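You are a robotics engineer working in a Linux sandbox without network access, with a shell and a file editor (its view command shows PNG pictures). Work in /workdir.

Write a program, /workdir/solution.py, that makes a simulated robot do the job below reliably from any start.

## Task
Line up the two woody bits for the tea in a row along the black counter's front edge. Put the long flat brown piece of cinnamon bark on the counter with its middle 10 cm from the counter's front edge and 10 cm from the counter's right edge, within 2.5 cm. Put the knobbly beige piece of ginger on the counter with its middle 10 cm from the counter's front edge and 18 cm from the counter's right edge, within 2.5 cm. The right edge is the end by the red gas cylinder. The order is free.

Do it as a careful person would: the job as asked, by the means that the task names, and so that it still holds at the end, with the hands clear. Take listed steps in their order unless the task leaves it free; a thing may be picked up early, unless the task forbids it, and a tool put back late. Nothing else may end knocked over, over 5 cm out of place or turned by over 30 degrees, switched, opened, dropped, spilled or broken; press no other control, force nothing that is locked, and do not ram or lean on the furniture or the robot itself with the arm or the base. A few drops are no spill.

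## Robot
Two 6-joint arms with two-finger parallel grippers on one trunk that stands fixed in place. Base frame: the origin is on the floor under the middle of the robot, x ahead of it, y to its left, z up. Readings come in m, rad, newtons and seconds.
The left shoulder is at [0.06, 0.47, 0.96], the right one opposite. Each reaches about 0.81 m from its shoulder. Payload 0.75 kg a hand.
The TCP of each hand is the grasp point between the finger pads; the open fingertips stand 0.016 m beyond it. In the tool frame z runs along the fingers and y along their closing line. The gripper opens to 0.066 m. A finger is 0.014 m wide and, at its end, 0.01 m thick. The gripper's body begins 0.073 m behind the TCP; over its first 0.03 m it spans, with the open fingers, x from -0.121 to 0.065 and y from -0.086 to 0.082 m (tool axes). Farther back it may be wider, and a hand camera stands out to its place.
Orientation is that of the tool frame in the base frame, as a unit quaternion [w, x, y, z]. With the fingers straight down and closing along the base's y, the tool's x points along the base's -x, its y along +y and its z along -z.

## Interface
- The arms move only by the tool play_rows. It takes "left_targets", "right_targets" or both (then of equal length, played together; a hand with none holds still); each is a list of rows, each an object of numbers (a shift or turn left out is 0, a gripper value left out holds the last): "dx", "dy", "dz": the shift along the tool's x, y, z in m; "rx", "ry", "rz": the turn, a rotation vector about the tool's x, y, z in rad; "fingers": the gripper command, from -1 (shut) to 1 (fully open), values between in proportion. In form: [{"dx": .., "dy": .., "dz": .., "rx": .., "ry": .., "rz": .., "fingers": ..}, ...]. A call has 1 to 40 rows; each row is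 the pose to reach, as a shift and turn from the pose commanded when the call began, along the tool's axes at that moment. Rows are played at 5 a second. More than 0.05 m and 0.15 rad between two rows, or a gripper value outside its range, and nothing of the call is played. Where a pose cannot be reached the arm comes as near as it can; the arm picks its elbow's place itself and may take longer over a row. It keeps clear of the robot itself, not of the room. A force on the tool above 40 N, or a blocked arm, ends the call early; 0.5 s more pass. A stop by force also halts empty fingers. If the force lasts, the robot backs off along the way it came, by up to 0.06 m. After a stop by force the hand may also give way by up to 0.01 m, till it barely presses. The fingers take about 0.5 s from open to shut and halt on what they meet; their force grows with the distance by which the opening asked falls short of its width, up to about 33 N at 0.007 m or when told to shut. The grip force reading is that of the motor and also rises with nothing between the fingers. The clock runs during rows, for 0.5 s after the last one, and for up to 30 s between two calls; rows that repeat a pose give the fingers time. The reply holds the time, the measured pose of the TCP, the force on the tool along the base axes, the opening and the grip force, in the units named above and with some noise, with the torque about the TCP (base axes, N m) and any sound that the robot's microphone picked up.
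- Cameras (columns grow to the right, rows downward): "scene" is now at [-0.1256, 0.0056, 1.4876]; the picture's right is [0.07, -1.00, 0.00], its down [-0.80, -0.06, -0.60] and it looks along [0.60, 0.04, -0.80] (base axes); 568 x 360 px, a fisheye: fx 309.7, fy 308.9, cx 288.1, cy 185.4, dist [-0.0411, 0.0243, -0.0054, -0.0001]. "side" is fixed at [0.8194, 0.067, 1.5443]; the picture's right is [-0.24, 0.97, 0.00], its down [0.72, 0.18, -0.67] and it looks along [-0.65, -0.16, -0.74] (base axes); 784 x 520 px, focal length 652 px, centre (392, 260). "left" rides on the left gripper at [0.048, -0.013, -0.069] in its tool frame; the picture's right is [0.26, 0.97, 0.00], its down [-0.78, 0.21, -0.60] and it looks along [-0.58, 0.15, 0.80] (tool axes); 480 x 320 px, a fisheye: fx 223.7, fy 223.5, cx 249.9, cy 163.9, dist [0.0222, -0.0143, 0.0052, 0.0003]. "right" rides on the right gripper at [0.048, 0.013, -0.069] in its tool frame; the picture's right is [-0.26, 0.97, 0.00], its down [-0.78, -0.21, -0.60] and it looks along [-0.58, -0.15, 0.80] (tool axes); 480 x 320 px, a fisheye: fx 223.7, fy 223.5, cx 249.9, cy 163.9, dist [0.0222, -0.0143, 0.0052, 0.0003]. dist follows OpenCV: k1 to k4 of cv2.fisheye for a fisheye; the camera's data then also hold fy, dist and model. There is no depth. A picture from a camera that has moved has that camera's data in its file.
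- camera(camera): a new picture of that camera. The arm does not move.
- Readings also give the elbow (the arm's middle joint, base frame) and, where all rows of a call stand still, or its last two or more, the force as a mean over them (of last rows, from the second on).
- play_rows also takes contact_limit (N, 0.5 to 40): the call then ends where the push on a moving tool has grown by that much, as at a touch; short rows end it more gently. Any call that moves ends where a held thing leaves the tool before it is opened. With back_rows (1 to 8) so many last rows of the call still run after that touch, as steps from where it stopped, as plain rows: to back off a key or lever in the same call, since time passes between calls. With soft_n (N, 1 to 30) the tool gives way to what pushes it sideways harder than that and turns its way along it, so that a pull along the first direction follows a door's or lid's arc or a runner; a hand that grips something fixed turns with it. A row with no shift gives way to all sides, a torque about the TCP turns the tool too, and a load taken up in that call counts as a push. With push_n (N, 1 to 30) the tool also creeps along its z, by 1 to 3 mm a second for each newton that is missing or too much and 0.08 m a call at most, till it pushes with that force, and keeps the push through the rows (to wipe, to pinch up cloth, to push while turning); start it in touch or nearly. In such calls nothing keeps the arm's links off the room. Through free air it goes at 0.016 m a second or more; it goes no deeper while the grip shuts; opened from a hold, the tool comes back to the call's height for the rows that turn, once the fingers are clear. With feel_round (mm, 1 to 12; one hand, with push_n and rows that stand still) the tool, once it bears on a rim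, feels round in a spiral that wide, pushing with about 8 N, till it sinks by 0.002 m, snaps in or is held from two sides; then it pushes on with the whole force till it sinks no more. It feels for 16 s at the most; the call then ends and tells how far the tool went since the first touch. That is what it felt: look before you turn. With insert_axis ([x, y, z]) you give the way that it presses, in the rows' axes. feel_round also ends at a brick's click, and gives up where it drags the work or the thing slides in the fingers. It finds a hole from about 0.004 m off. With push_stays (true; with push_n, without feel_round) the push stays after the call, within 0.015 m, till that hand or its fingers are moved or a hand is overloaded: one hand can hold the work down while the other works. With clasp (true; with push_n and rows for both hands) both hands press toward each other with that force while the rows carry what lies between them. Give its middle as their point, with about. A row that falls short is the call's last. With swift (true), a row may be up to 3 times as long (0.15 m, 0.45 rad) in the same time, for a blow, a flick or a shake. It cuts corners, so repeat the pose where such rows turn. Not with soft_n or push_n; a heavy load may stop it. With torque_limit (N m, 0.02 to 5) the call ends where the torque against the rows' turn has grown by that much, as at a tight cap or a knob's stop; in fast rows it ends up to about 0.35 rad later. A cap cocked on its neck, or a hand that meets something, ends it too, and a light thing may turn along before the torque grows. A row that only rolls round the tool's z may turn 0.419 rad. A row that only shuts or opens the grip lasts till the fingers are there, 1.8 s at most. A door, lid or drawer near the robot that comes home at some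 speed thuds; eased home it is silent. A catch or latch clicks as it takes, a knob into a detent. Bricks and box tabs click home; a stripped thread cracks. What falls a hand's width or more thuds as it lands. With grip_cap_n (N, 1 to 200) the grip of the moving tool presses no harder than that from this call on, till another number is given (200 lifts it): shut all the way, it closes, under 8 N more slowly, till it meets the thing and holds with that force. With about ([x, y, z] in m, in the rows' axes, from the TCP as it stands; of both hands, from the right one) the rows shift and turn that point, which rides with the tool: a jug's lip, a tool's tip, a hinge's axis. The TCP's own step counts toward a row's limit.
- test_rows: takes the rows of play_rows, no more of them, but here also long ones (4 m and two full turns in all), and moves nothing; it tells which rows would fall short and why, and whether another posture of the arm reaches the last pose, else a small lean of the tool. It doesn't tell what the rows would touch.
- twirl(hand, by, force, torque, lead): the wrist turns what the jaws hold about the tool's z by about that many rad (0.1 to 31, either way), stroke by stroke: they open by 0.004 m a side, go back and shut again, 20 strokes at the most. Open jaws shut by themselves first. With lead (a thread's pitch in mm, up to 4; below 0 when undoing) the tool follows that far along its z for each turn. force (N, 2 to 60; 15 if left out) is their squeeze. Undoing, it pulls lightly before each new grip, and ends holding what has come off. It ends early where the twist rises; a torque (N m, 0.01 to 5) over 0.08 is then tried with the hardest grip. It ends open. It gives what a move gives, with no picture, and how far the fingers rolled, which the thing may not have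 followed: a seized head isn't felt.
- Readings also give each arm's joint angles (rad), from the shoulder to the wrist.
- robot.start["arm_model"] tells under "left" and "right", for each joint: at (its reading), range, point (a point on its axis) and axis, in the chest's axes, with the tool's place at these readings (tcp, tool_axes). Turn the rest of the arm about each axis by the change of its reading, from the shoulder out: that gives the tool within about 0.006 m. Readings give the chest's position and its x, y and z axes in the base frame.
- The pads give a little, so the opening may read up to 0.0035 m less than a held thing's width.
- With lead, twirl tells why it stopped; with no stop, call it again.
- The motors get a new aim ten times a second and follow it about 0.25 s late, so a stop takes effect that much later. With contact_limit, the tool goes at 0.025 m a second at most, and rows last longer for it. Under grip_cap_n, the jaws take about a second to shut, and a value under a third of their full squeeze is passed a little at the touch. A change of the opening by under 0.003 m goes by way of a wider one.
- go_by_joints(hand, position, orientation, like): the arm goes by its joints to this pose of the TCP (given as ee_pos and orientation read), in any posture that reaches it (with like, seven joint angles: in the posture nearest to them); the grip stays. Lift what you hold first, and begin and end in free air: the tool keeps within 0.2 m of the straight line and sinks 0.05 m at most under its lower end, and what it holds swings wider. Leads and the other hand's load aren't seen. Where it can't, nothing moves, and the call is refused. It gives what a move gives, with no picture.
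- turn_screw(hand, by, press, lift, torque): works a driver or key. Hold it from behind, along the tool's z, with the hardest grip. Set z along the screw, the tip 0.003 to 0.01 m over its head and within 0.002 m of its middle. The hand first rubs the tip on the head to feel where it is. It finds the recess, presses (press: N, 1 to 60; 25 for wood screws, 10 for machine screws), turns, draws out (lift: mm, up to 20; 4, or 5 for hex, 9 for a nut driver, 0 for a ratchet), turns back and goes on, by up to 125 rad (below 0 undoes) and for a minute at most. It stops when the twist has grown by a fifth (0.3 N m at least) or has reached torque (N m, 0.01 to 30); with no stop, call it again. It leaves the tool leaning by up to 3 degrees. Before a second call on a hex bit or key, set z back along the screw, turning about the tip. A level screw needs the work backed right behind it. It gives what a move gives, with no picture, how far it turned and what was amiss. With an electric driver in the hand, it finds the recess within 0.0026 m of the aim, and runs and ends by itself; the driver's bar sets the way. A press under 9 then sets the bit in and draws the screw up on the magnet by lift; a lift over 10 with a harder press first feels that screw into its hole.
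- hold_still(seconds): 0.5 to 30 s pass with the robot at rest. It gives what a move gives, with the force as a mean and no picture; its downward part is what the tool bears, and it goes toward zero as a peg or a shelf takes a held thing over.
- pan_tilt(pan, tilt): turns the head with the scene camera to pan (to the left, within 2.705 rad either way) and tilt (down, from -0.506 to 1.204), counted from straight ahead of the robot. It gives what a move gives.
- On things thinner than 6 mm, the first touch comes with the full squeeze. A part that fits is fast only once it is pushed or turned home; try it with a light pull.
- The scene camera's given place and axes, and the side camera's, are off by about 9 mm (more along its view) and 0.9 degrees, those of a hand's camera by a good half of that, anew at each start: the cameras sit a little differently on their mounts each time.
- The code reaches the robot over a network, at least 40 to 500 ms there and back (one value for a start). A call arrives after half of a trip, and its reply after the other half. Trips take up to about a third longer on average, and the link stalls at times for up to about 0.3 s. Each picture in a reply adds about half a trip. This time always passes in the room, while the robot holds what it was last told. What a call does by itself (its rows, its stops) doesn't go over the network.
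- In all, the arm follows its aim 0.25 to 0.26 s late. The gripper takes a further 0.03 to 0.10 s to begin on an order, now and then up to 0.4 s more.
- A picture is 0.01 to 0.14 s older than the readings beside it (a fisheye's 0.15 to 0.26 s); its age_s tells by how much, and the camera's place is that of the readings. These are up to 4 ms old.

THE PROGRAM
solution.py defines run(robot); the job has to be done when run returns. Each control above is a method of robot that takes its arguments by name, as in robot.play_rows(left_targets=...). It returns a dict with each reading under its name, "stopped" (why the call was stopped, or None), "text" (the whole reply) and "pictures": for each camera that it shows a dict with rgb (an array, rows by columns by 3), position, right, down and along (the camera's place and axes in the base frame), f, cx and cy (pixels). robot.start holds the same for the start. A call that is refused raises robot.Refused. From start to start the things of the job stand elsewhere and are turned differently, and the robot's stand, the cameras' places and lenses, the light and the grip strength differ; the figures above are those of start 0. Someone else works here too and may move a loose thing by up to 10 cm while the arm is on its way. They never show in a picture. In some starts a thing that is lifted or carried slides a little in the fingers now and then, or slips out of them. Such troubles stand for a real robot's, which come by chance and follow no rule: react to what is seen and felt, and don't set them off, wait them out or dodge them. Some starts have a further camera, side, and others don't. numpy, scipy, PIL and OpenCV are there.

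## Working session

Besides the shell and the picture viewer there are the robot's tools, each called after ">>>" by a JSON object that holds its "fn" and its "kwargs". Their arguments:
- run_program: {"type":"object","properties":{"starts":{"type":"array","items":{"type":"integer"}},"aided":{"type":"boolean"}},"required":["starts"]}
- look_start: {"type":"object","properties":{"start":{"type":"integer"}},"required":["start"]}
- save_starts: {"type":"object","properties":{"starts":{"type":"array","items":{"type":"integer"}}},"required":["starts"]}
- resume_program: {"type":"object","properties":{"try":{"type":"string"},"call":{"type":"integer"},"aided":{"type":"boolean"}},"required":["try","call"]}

Start 0 reads:
t: 0.0
left_ee_pos: [0.2877, 0.0365, 1.0718]
left_orientation: [-0.004, 0.0, 1.0, 0.006]
left_wrist_force: [0.8, -1.1, 1.3]
left_torque: [0.1, 0.02, -0.01]
left_width: 0.066
left_gripper_force: 0.1
left_joint angles: [1.087, 0.538, 0.0, 0.747, 0.002, 1.871, 1.086]
left_elbow: [0.1541, 0.2914, 1.187]
right_ee_pos: [0.3604, -0.2131, 1.0151]
right_orientation: [-0.003, 0.0, 1.0, -0.004]
right_wrist_force: [0.6, 1.0, 1.0]
right_torque: [-0.02, 0.04, -0.01]
right_width: 0.0657
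right_gripper_force: 0.0
right_joint angles: [0.709, 0.134, 0.0, 1.552, 0.0, 1.468, 0.707]
right_elbow: [0.1355, -0.4056, 1.2475]
chest position: [0.0002, -0.0, 0.96]
chest axes: [[1.0, 0.0, 0.0], [0.0, 1.0, 0.0], [0.0, 0.0, 1.0]]
head pan, tilt: [0.068, 0.929]
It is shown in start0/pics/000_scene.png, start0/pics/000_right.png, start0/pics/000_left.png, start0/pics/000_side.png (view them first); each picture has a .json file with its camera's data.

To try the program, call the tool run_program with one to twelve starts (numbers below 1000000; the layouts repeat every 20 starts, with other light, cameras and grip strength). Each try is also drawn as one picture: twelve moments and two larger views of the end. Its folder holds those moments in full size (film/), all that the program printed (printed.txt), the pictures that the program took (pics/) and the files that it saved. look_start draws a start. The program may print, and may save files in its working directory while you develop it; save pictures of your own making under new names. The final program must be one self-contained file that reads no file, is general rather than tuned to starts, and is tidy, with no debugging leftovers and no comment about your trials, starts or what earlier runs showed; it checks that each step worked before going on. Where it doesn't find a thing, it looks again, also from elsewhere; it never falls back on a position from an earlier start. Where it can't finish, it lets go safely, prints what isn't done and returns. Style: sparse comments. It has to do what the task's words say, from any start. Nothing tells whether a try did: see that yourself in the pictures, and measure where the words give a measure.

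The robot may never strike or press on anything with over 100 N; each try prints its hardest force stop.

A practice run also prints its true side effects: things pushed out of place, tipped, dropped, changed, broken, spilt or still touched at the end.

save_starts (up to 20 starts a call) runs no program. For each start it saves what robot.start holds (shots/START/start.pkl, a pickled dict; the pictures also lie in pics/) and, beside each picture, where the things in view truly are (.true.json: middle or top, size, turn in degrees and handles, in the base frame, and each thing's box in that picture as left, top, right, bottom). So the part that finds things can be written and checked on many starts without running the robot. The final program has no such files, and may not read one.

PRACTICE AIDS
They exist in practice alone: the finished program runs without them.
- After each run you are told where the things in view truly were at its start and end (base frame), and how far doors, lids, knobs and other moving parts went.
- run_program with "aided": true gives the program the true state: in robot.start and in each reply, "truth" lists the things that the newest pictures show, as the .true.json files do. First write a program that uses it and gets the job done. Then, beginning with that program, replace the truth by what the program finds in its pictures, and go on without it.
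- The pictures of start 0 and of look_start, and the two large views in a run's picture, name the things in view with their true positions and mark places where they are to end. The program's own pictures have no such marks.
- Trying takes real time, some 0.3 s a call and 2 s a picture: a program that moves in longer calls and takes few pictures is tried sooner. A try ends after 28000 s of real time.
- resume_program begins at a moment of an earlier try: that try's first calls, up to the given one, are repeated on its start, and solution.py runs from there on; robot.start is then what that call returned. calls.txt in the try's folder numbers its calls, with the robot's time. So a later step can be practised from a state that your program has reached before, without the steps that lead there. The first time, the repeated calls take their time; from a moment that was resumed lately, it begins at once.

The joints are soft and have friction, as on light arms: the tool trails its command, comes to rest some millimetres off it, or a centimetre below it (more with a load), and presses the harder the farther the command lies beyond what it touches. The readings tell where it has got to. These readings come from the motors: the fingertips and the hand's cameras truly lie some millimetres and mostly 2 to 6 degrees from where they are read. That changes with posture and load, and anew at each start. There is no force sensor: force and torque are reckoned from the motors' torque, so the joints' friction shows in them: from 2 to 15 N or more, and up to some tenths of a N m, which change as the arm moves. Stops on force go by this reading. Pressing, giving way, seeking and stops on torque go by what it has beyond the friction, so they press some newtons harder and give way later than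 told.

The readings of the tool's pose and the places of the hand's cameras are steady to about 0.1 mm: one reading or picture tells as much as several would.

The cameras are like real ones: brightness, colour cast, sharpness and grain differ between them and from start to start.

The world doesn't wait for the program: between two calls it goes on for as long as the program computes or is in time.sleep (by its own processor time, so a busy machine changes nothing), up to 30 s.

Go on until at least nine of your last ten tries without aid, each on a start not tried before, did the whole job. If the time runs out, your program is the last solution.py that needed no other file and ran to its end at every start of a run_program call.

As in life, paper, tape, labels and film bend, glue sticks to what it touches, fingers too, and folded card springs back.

```bash
cd /workdir; ls -laR . | head -50; cat start0/pics/*.json; nproc; python3 -c "import cv2, scipy, numpy; print(cv2.__version__, scipy.__version__, numpy.__version__)"; pip list 2>/dev/null
```

```text
.:
total 16
drwxr-xr-x  4 agent agent 4096 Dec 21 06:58 .
drwxr-xr-x 22 root  root  4096 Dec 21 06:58 ..
drwxr-xr-x  2 agent agent 4096 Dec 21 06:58 pics
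drwxr-xr-x  3 agent agent 4096 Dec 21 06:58 start0

./pics:
total 8
drwxr-xr-x 2 agent agent 4096 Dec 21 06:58 .
drwxr-xr-x 4 agent agent 4096 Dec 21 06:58 ..

./start0:
total 12
drwxr-xr-x 3 agent agent 4096 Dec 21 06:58 .
drwxr-xr-x 4 agent agent 4096 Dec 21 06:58 ..
drwxr-xr-x 2 agent agent 4096 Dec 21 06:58 pics

./start0/pics:
total 1156
drwxr-xr-x 2 agent agent   4096 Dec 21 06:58 .
drwxr-xr-x 3 agent agent   4096 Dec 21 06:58 ..
-rw-r--r-- 1 agent agent    273 Jan  1  1970 000_left.json
-rw-r--r-- 1 agent agent 193799 Jan  1  1970 000_left.png
-rw-r--r-- 1 agent agent    276 Jan  1  1970 000_right.json
-rw-r--r-- 1 agent agent 182825 Jan  1  1970 000_right.png
-rw-r--r-- 1 agent agent    275 Jan  1  1970 000_scene.json
-rw-r--r-- 1 agent agent 254584 Jan  1  1970 000_scene.png
-rw-r--r-- 1 agent agent    197 Jan  1  1970 000_side.json
-rw-r--r-- 1 agent agent 516551 Jan  1  1970 000_side.png
{"position": [0.2408, 0.0231, 1.1417], "right": [-0.2548, 0.967, 0.0139], "down": [0.7803, 0.1971, 0.5935], "along": [0.5711, 0.1621, -0.8047], "f": 223.7, "cx": 249.9, "cy": 163.9, "fy": 223.5, "dist": [0.0222, -0.0143, 0.0052, 0.0003], "model": "fisheye", "age_s": 0.216}{"position": [0.3127, -0.1994, 1.0848], "right": [0.2556, 0.9668, -0.0088], "down": [0.7797, -0.2008, 0.593], "along": [0.5714, -0.1585, -0.8052], "f": 223.7, "cx": 249.9, "cy": 163.9, "fy": 223.5, "dist": [0.0222, -0.0143, 0.0052, 0.0003], "model": "fisheye", "age_s": 0.189}{"position": [-0.1256, 0.0056, 1.4876], "right": [0.0687, -0.9976, 0.0], "down": [-0.7991, -0.055, -0.5987], "along": [0.5973, 0.0411, -0.801], "f": 309.7, "cx": 288.1, "cy": 185.4, "fy": 308.9, "dist": [-0.0411, 0.0243, -0.0054, -0.0001], "model": "fisheye", "age_s": 0.233}{"position": [0.8194, 0.067, 1.5443], "right": [-0.2443, 0.9697,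 0.0], "down": [0.7189, 0.1811, -0.6711], "along": [-0.6508, -0.1639, -0.7414], "f": 652.4, "cx": 392.0, "cy": 260.0, "age_s": 0.071}2
4.12.0 1.16.1 2.3.5
```

View /workdir/start0/pics/000_scene.png

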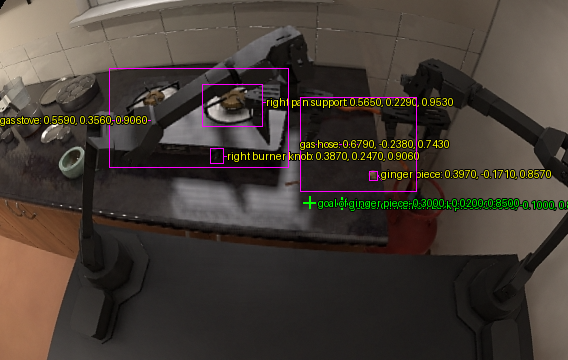

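View /workdir/start0/pics/000_right.png

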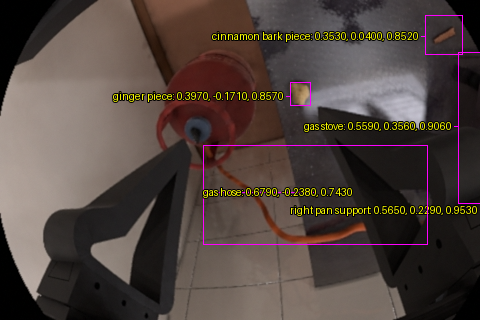

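View /workdir/start0/pics/000_left.png

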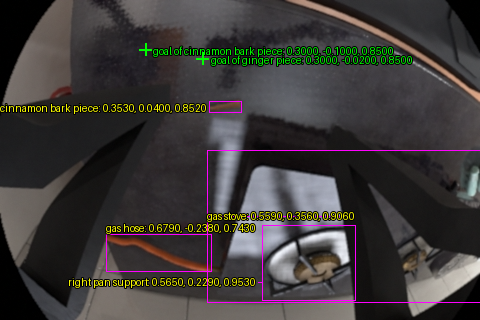

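View /workdir/start0/pics/000_side.png

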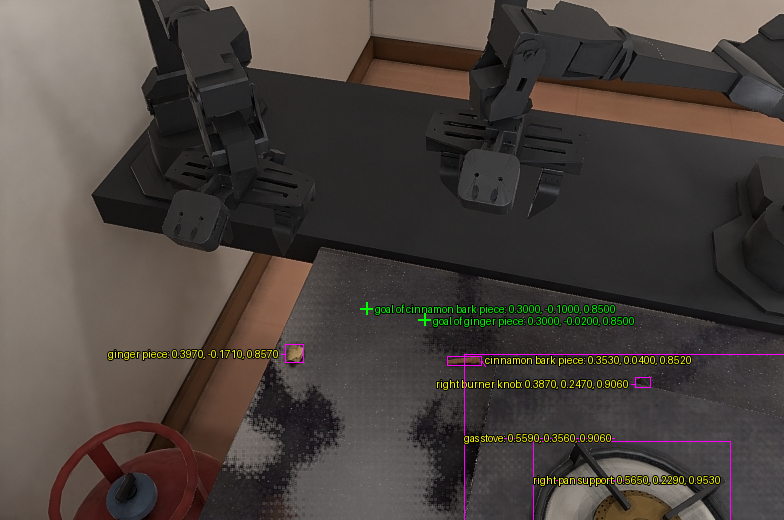

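>>> {"fn": "save_starts", "kwargs": {"starts": [0,1,2,3,4,5,6,7,8,9,10,11,12,13,14,15,16,17,18,19]}}

```text
shots/0: start.pkl, pics/000_scene.true.json, pics/000_right.true.json, pics/000_left.true.json, pics/000_side.true.json
shots/1: start.pkl, pics/000_scene.true.json, pics/000_right.true.json, pics/000_left.true.json, pics/000_side.true.json
shots/2: start.pkl, pics/000_scene.true.json, pics/000_right.true.json, pics/000_left.true.json, pics/000_side.true.json
shots/3: start.pkl, pics/000_scene.true.json, pics/000_right.true.json, pics/000_left.true.json, pics/000_side.true.json
shots/4: start.pkl, pics/000_scene.true.json, pics/000_right.true.json, pics/000_left.true.json, pics/000_side.true.json
shots/5: start.pkl, pics/000_scene.true.json, pics/000_right.true.json, pics/000_left.true.json, pics/000_side.true.json
shots/6: start.pkl, pics/000_scene.true.json, pics/000_right.true.json, pics/000_left.true.json, pics/000_side.true.json
shots/7: start.pkl, pics/000_scene.true.json, pics/000_right.true.json, pics/000_left.true.json, pics/000_side.true.json
shots/8: start.pkl, pics/000_scene.true.json, pics/000_right.true.json, pics/000_left.true.json, pics/000_side.true.json
shots/9: start.pkl, pics/000_scene.true.json, pics/000_right.true.json, pics/000_left.true.json, pics/000_side.true.json
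shots/10: start.pkl, pics/000_scene.true.json, pics/000_right.true.json, pics/000_left.true.json, pics/000_side.true.json
shots/11: start.pkl, pics/000_scene.true.json, pics/000_right.true.json, pics/000_left.true.json, pics/000_side.true.json
shots/12: start.pkl, pics/000_scene.true.json, pics/000_right.true.json, pics/000_left.true.json, pics/000_side.true.json
shots/13: start.pkl, pics/000_scene.true.json, pics/000_right.true.json, pics/000_left.true.json, pics/000_side.true.json
shots/14: start.pkl, pics/000_scene.true.json, pics/000_right.true.json, pics/000_left.true.json, pics/000_side.true.json
shots/15: start.pkl, pics/000_scene.true.json, pics/000_right.true.json, pics/000_left.true.json, pics/000_side.true.json
shots/16: start.pkl, pics/000_scene.true.json, pics/000_right.true.json, pics/000_left.true.json, pics/000_side.true.json
shots/17: start.pkl, pics/000_scene.true.json, pics/000_right.true.json, pics/000_left.true.json, pics/000_side.true.json
shots/18: start.pkl, pics/000_scene.true.json, pics/000_right.true.json, pics/000_left.true.json, pics/000_side.true.json
shots/19: start.pkl, pics/000_scene.true.json, pics/000_right.true.json, pics/000_left.true.json, pics/000_side.true.json
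```

```bash
cd /workdir; ls shots/0 shots/0/pics; cat shots/0/pics/*.true.json; python3 -c "
import pickle
s=pickle.load(open('shots/0/start.pkl','rb'))
for k,v in s.items():
    if k=='pictures':
        for c,p in v.items(): print(c,{a:(b if a!='rgb' else b.shape) for a,b in p.items()})
    else: print(k,repr(v))
"
```

```text
shots/0:
pics
start.pkl

shots/0/pics:
000_left.json
000_left.png
000_left.true.json
000_right.json
000_right.png
000_right.true.json
000_scene.json
000_scene.png
000_scene.true.json
000_side.json
000_side.png
000_side.true.json
{"time_s": 0.0, "things": [{"name": "cinnamon bark piece", "centre": [0.353, 0.04, 0.852], "size": [0.042, 0.009, 0.003], "yaw": -70.0, "tilt": 0, "foot_top_z": [0.85, 0.853], "box": [209, 101, 241, 112]}, {"name": "right counter end", "top": [0.4, -0.07, 0.85], "size": [0.22, 0.32], "yaw": -90.0}, {"name": "ginger piece", "centre": [0.397, -0.171, 0.857], "size": [0.027, 0.021, 0.014], "yaw": 3.0, "tilt": 0, "foot_top_z": [0.85, 0.864]}, {"name": "right burner knob", "centre": [0.387, 0.247, 0.906], "handles": [[0.377, 0.247, 0.906]], "moves": "turns", "axis": [-1.0, 0.03, 0.0], "pivot": [0.397, 0.246, 0.906], "now": 0.0, "shut_open": [0.0, 165.0]}, {"name": "right pan support", "centre": [0.565, 0.229, 0.953], "size": [0.19, 0.19, 0.04], "yaw": -92.0, "tilt": 0, "foot_top_z": [0.933, 0.973], "box": [262, 225, 355, 300]}, {"name": "gas hose", "centre": [0.679, -0.238, 0.743], "corners": [[0.655, 0.053, 0.905], [0.655, 0.053, 0.905], [0.585, -0.42, 0.56], [0.712, -0.388, 0.566]], "top_z": 0.906, "box": [106, 234, 211, 271]}, {"name": "gas stove", "centre": [0.559, 0.356, 0.906], "size": [0.598, 0.33, 0.112], "yaw": -92.0, "tilt": 0, "foot_top_z": [0.85, 0.962], "box": [207, 150, 481, 302]}]}{"time_s": 0.0, "things": [{"name":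 "cinnamon bark piece", "centre": [0.353, 0.04, 0.852], "size": [0.042, 0.009, 0.003], "yaw": -70.0, "tilt": 0, "foot_top_z": [0.85, 0.853], "box": [425, 15, 462, 54]}, {"name": "right counter end", "top": [0.4, -0.07, 0.85], "size": [0.22, 0.32], "yaw": -90.0}, {"name": "ginger piece", "centre": [0.397, -0.171, 0.857], "size": [0.027, 0.021, 0.014], "yaw": 3.0, "tilt": 0, "foot_top_z": [0.85, 0.864], "box": [290, 82, 310, 105]}, {"name": "right burner knob", "centre": [0.387, 0.247, 0.906], "handles": [[0.377, 0.247, 0.906]], "moves": "turns", "axis": [-1.0, 0.03, 0.0], "pivot": [0.397, 0.246, 0.906], "now": 0.0, "shut_open": [0.0, 165.0]}, {"name": "right pan support", "centre": [0.565, 0.229, 0.953], "size": [0.19, 0.19, 0.04], "yaw": -92.0, "tilt": 0, "foot_top_z": [0.933, 0.973], "box": [500, 160, 508, 183]}, {"name": "gas hose", "centre": [0.679, -0.238, 0.743], "corners": [[0.655, 0.053, 0.905], [0.655, 0.053, 0.905], [0.585, -0.42, 0.56], [0.712, -0.388, 0.566]], "top_z": 0.906, "box": [203, 145, 427, 244]}, {"name": "gas stove", "centre": [0.559, 0.356, 0.906], "size": [0.598, 0.33, 0.112], "yaw": -92.0, "tilt": 0, "foot_top_z": [0.85, 0.962], "box": [458, 52, 507, 203]}]}{"time_s": 0.0, "things": [{"name": "cinnamon bark piece", "centre": [0.353, 0.04, 0.852], "size": [0.042, 0.009, 0.003], "yaw": -70.0, "tilt": 0, "foot_top_z": [0.85, 0.853]}, {"name": "right counter end", "top": [0.4, -0.07, 0.85], "size": [0.22, 0.32], "yaw": -90.0}, {"name": "ginger piece", "centre": [0.397, -0.171, 0.857], "size": [0.027, 0.021, 0.014], "yaw": 3.0, "tilt": 0, "foot_top_z": [0.85, 0.864], "box": [369, 171, 377, 180]}, {"name": "right burner knob", "centre": [0.387, 0.247, 0.906], "handles": [[0.377, 0.247, 0.906]], "moves": "turns", "axis": [-1.0, 0.03, 0.0], "pivot": [0.397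, 0.246, 0.906], "now": 0.0, "shut_open": [0.0, 165.0], "box": [210, 148, 223, 163]}, {"name": "right pan support", "centre": [0.565, 0.229, 0.953], "size": [0.19, 0.19, 0.04], "yaw": -92.0, "tilt": 0, "foot_top_z": [0.933, 0.973], "box": [202, 84, 262, 126]}, {"name": "gas hose", "centre": [0.679, -0.238, 0.743], "corners": [[0.655, 0.053, 0.905], [0.655, 0.053, 0.905], [0.585, -0.42, 0.56], [0.712, -0.388, 0.566]], "top_z": 0.906, "box": [300, 97, 416, 191]}, {"name": "gas stove", "centre": [0.559, 0.356, 0.906], "size": [0.598, 0.33, 0.112], "yaw": -92.0, "tilt": 0, "foot_top_z": [0.85, 0.962], "box": [109, 68, 288, 167]}]}{"time_s": 0.0, "things": [{"name": "cinnamon bark piece", "centre": [0.353, 0.04, 0.852], "size": [0.042, 0.009, 0.003], "yaw": -70.0, "tilt": 0, "foot_top_z": [0.85, 0.853], "box": [447, 356, 481, 365]}, {"name": "right counter end", "top": [0.4, -0.07, 0.85], "size": [0.22, 0.32], "yaw": -90.0}, {"name": "ginger piece", "centre": [0.397, -0.171, 0.857], "size": [0.027, 0.021, 0.014], "yaw": 3.0, "tilt": 0, "foot_top_z": [0.85, 0.864], "box": [285, 344, 303, 362]}, {"name": "right burner knob", "centre": [0.387, 0.247, 0.906], "handles": [[0.377, 0.247, 0.906]], "moves": "turns", "axis": [-1.0, 0.03, 0.0], "pivot": [0.397, 0.246, 0.906], "now": 0.0, "shut_open": [0.0, 165.0], "box": [635, 377, 650, 387]}, {"name": "right pan support", "centre": [0.565, 0.229, 0.953], "size": [0.19, 0.19, 0.04], "yaw": -92.0, "tilt": 0, "foot_top_z": [0.933, 0.973], "box": [533, 441, 730, 520]}, {"name": "gas hose", "centre": [0.679, -0.238, 0.743], "corners": [[0.655, 0.053, 0.905], [0.655, 0.053, 0.905], [0.585, -0.42, 0.56], [0.712, -0.388, 0.566]], "top_z": 0.906}, {"name": "gas stove", "centre": [0.559, 0.356, 0.906], "size": [0.598, 0.33, 0.112], "yaw": -92.0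, "tilt": 0, "foot_top_z": [0.85, 0.962], "box": [464, 354, 784, 520]}]}stopped None
text 't: 0.0\nleft_ee_pos: [0.2877, 0.0365, 1.0718]\nleft_orientation: [-0.004, 0.0, 1.0, 0.006]\nleft_wrist_force: [0.8, -1.1, 1.3]\nleft_torque: [0.1, 0.02, -0.01]\nleft_width: 0.066\nleft_gripper_force: 0.1\nleft_joint angles: [1.087, 0.538, 0.0, 0.747, 0.002, 1.871, 1.086]\nleft_elbow: [0.1541, 0.2914, 1.187]\nright_ee_pos: [0.3604, -0.2131, 1.0151]\nright_orientation: [-0.003, 0.0, 1.0, -0.004]\nright_wrist_force: [0.6, 1.0, 1.0]\nright_torque: [-0.02, 0.04, -0.01]\nright_width: 0.0657\nright_gripper_force: 0.0\nright_joint angles: [0.709, 0.134, 0.0, 1.552, 0.0, 1.468, 0.707]\nright_elbow: [0.1355, -0.4056, 1.2475]\nchest position: [0.0002, -0.0, 0.96]\nchest axes: [[1.0, 0.0, 0.0], [0.0, 1.0, 0.0], [0.0, 0.0, 1.0]]\nhead pan, tilt: [0.068, 0.929]'
t 0.0
left_ee_pos [0.2877, 0.0365, 1.0718]
left_orientation [-0.004, 0.0, 1.0, 0.006]
left_wrist_force [0.8, -1.1, 1.3]
left_torque [0.1, 0.02, -0.01]
left_width 0.066
left_gripper_force 0.1
left_joint angles [1.087, 0.538, 0.0, 0.747, 0.002, 1.871, 1.086]
left_elbow [0.1541, 0.2914, 1.187]
right_ee_pos [0.3604, -0.2131, 1.0151]
right_orientation [-0.003, 0.0, 1.0, -0.004]
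right_wrist_force [0.6, 1.0, 1.0]
right_torque [-0.02, 0.04, -0.01]
right_width 0.0657
right_gripper_force 0.0
right_joint angles [0.709, 0.134, 0.0, 1.552, 0.0, 1.468, 0.707]
right_elbow [0.1355, -0.4056, 1.2475]
chest position [0.0002, -0.0, 0.96]
chest axes [[1.0, 0.0, 0.0], [0.0, 1.0, 0.0], [0.0, 0.0, 1.0]]
head pan, tilt [0.068, 0.929]
scene {'position': array([-0.1256,  0.0056,  1.4876]), 'right': array([ 0.0687, -0.9976,  0.    ]), 'down': array([-0.7991, -0.055 , -0.5987]), 'along': array([ 0.5973,  0.0411, -0.801 ]), 'f': 309.7, 'cx': 288.1, 'cy': 185.4, 'fy': 308.9, 'dist': array([-0.0411,  0.0243, -0.0054, -0.0001]), 'model': 'fisheye', 'age_s': 0.233, 'rgb': (360, 568, 3)}
right {'position': array([ 0.3127, -0.1994,  1.0848]), 'right': array([ 0.2556,  0.9668, -0.0088]), 'down': array([ 0.7797, -0.2008,  0.593 ]), 'along': array([ 0.5714, -0.1585, -0.8052]), 'f': 223.7, 'cx': 249.9, 'cy': 163.9, 'fy': 223.5, 'dist': array([ 0.0222, -0.0143,  0.0052,  0.0003]), 'model': 'fisheye', 'age_s': 0.189, 'rgb': (320, 480, 3)}
left {'position': array([0.2408, 0.0231, 1.1417]), 'right': array([-0.2548,  0.967 ,  0.0139]), 'down': array([0.7803, 0.1971, 0.5935]), 'along': array([ 0.5711,  0.1621, -0.8047]), 'f': 223.7, 'cx': 249.9, 'cy': 163.9, 'fy': 223.5, 'dist': array([ 0.0222, -0.0143,  0.0052,  0.0003]), 'model': 'fisheye', 'age_s': 0.216, 'rgb': (320, 480, 3)}
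side {'position': array([0.8194, 0.067 , 1.5443]), 'right': array([-0.2443,  0.9697,  0.    ]), 'down': array([ 0.7189,  0.1811, -0.6711]), 'along': array([-0.6508, -0.1639, -0.7414]), 'f': 652.4, 'cx': 392.0, 'cy': 260.0, 'age_s': 0.071, 'rgb': (520, 784, 3)}
arm_model {'left': {'at': [1.08664, 0.53809, 0.0, 0.74683, 0.00244, 1.87134, 1.08594], 'range': [[-3.05433, 3.05433], [-1.81514, 1.22173], [0.0, 0.0], [0.03491, 3.10669], [-3.05433, 3.05433], [-1.8326, 2.19911], [-3.05433, 3.05433]], 'point': [[0.06, 0.47, -0.048], [0.06, 0.47, 0.0], [0.06, 0.47, 0.0], [0.1554, 0.2887, 0.2271], [0.2447, 0.1188, 0.2835], [0.2893, 0.0339, 0.3117], [0.2884, 0.0352, 0.2069]], 'axis': [[0.0, 0.0, -1.0], [0.8851, 0.4654, 0.0], [0.0, 0.0, 0.0], [0.8851, 0.4654, 0.0], [-0.4465, 0.8492, -0.2819], [0.8854, 0.4648, -0.0023], [0.0089, -0.0119, 0.9999]], 'slides': [False, False, False, False, False, False, False], 'tcp': [0.2876, 0.0363, 0.1119], 'tool_axes': [[-1.0, 0.0006, 0.0081], [0.0006, 0.9999, 0.0119], [-0.0081, 0.0119, -0.9999]]}, 'right': {'at': [0.7086, 0.13509, 0.0, 1.55073, -0.00087, 1.4673, 0.70703], 'range': [[-3.05433, 3.05433], [-1.81514, 1.22173], [0.0, 0.0], [0.03491, 3.10669], [-3.05433, 3.05433], [-1.8326, 2.19911], [-3.05433, 3.05433]], 'point': [[0.06, -0.47, -0.0481], [0.06, -0.47, 0.0], [0.06, -0.47, 0.0], [0.1355, -0.4053, 0.2892], [0.2863, -0.276, 0.2663], [0.3617, -0.2114, 0.2548], [0.3609, -0.2122, 0.1501]], 'axis': [[0.0, 0.0, 1.0], [-0.6508, 0.7593, 0.0], [0.0, 0.0, 0.0], [-0.6508, 0.7593, 0.0], [0.7542, 0.6465, -0.1148], [-0.6509, 0.7592, -0.0008], [-0.0083, -0.0082, -0.9999]], 'slides': [False, False, False, False, False, False, False], 'tcp': [0.3602, -0.213, 0.0551], 'tool_axes': [[-1.0, -0.0008, 0.0075], [-0.0009, 1.0, -0.0082], [-0.0075, -0.0082, -0.9999]]}}
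```

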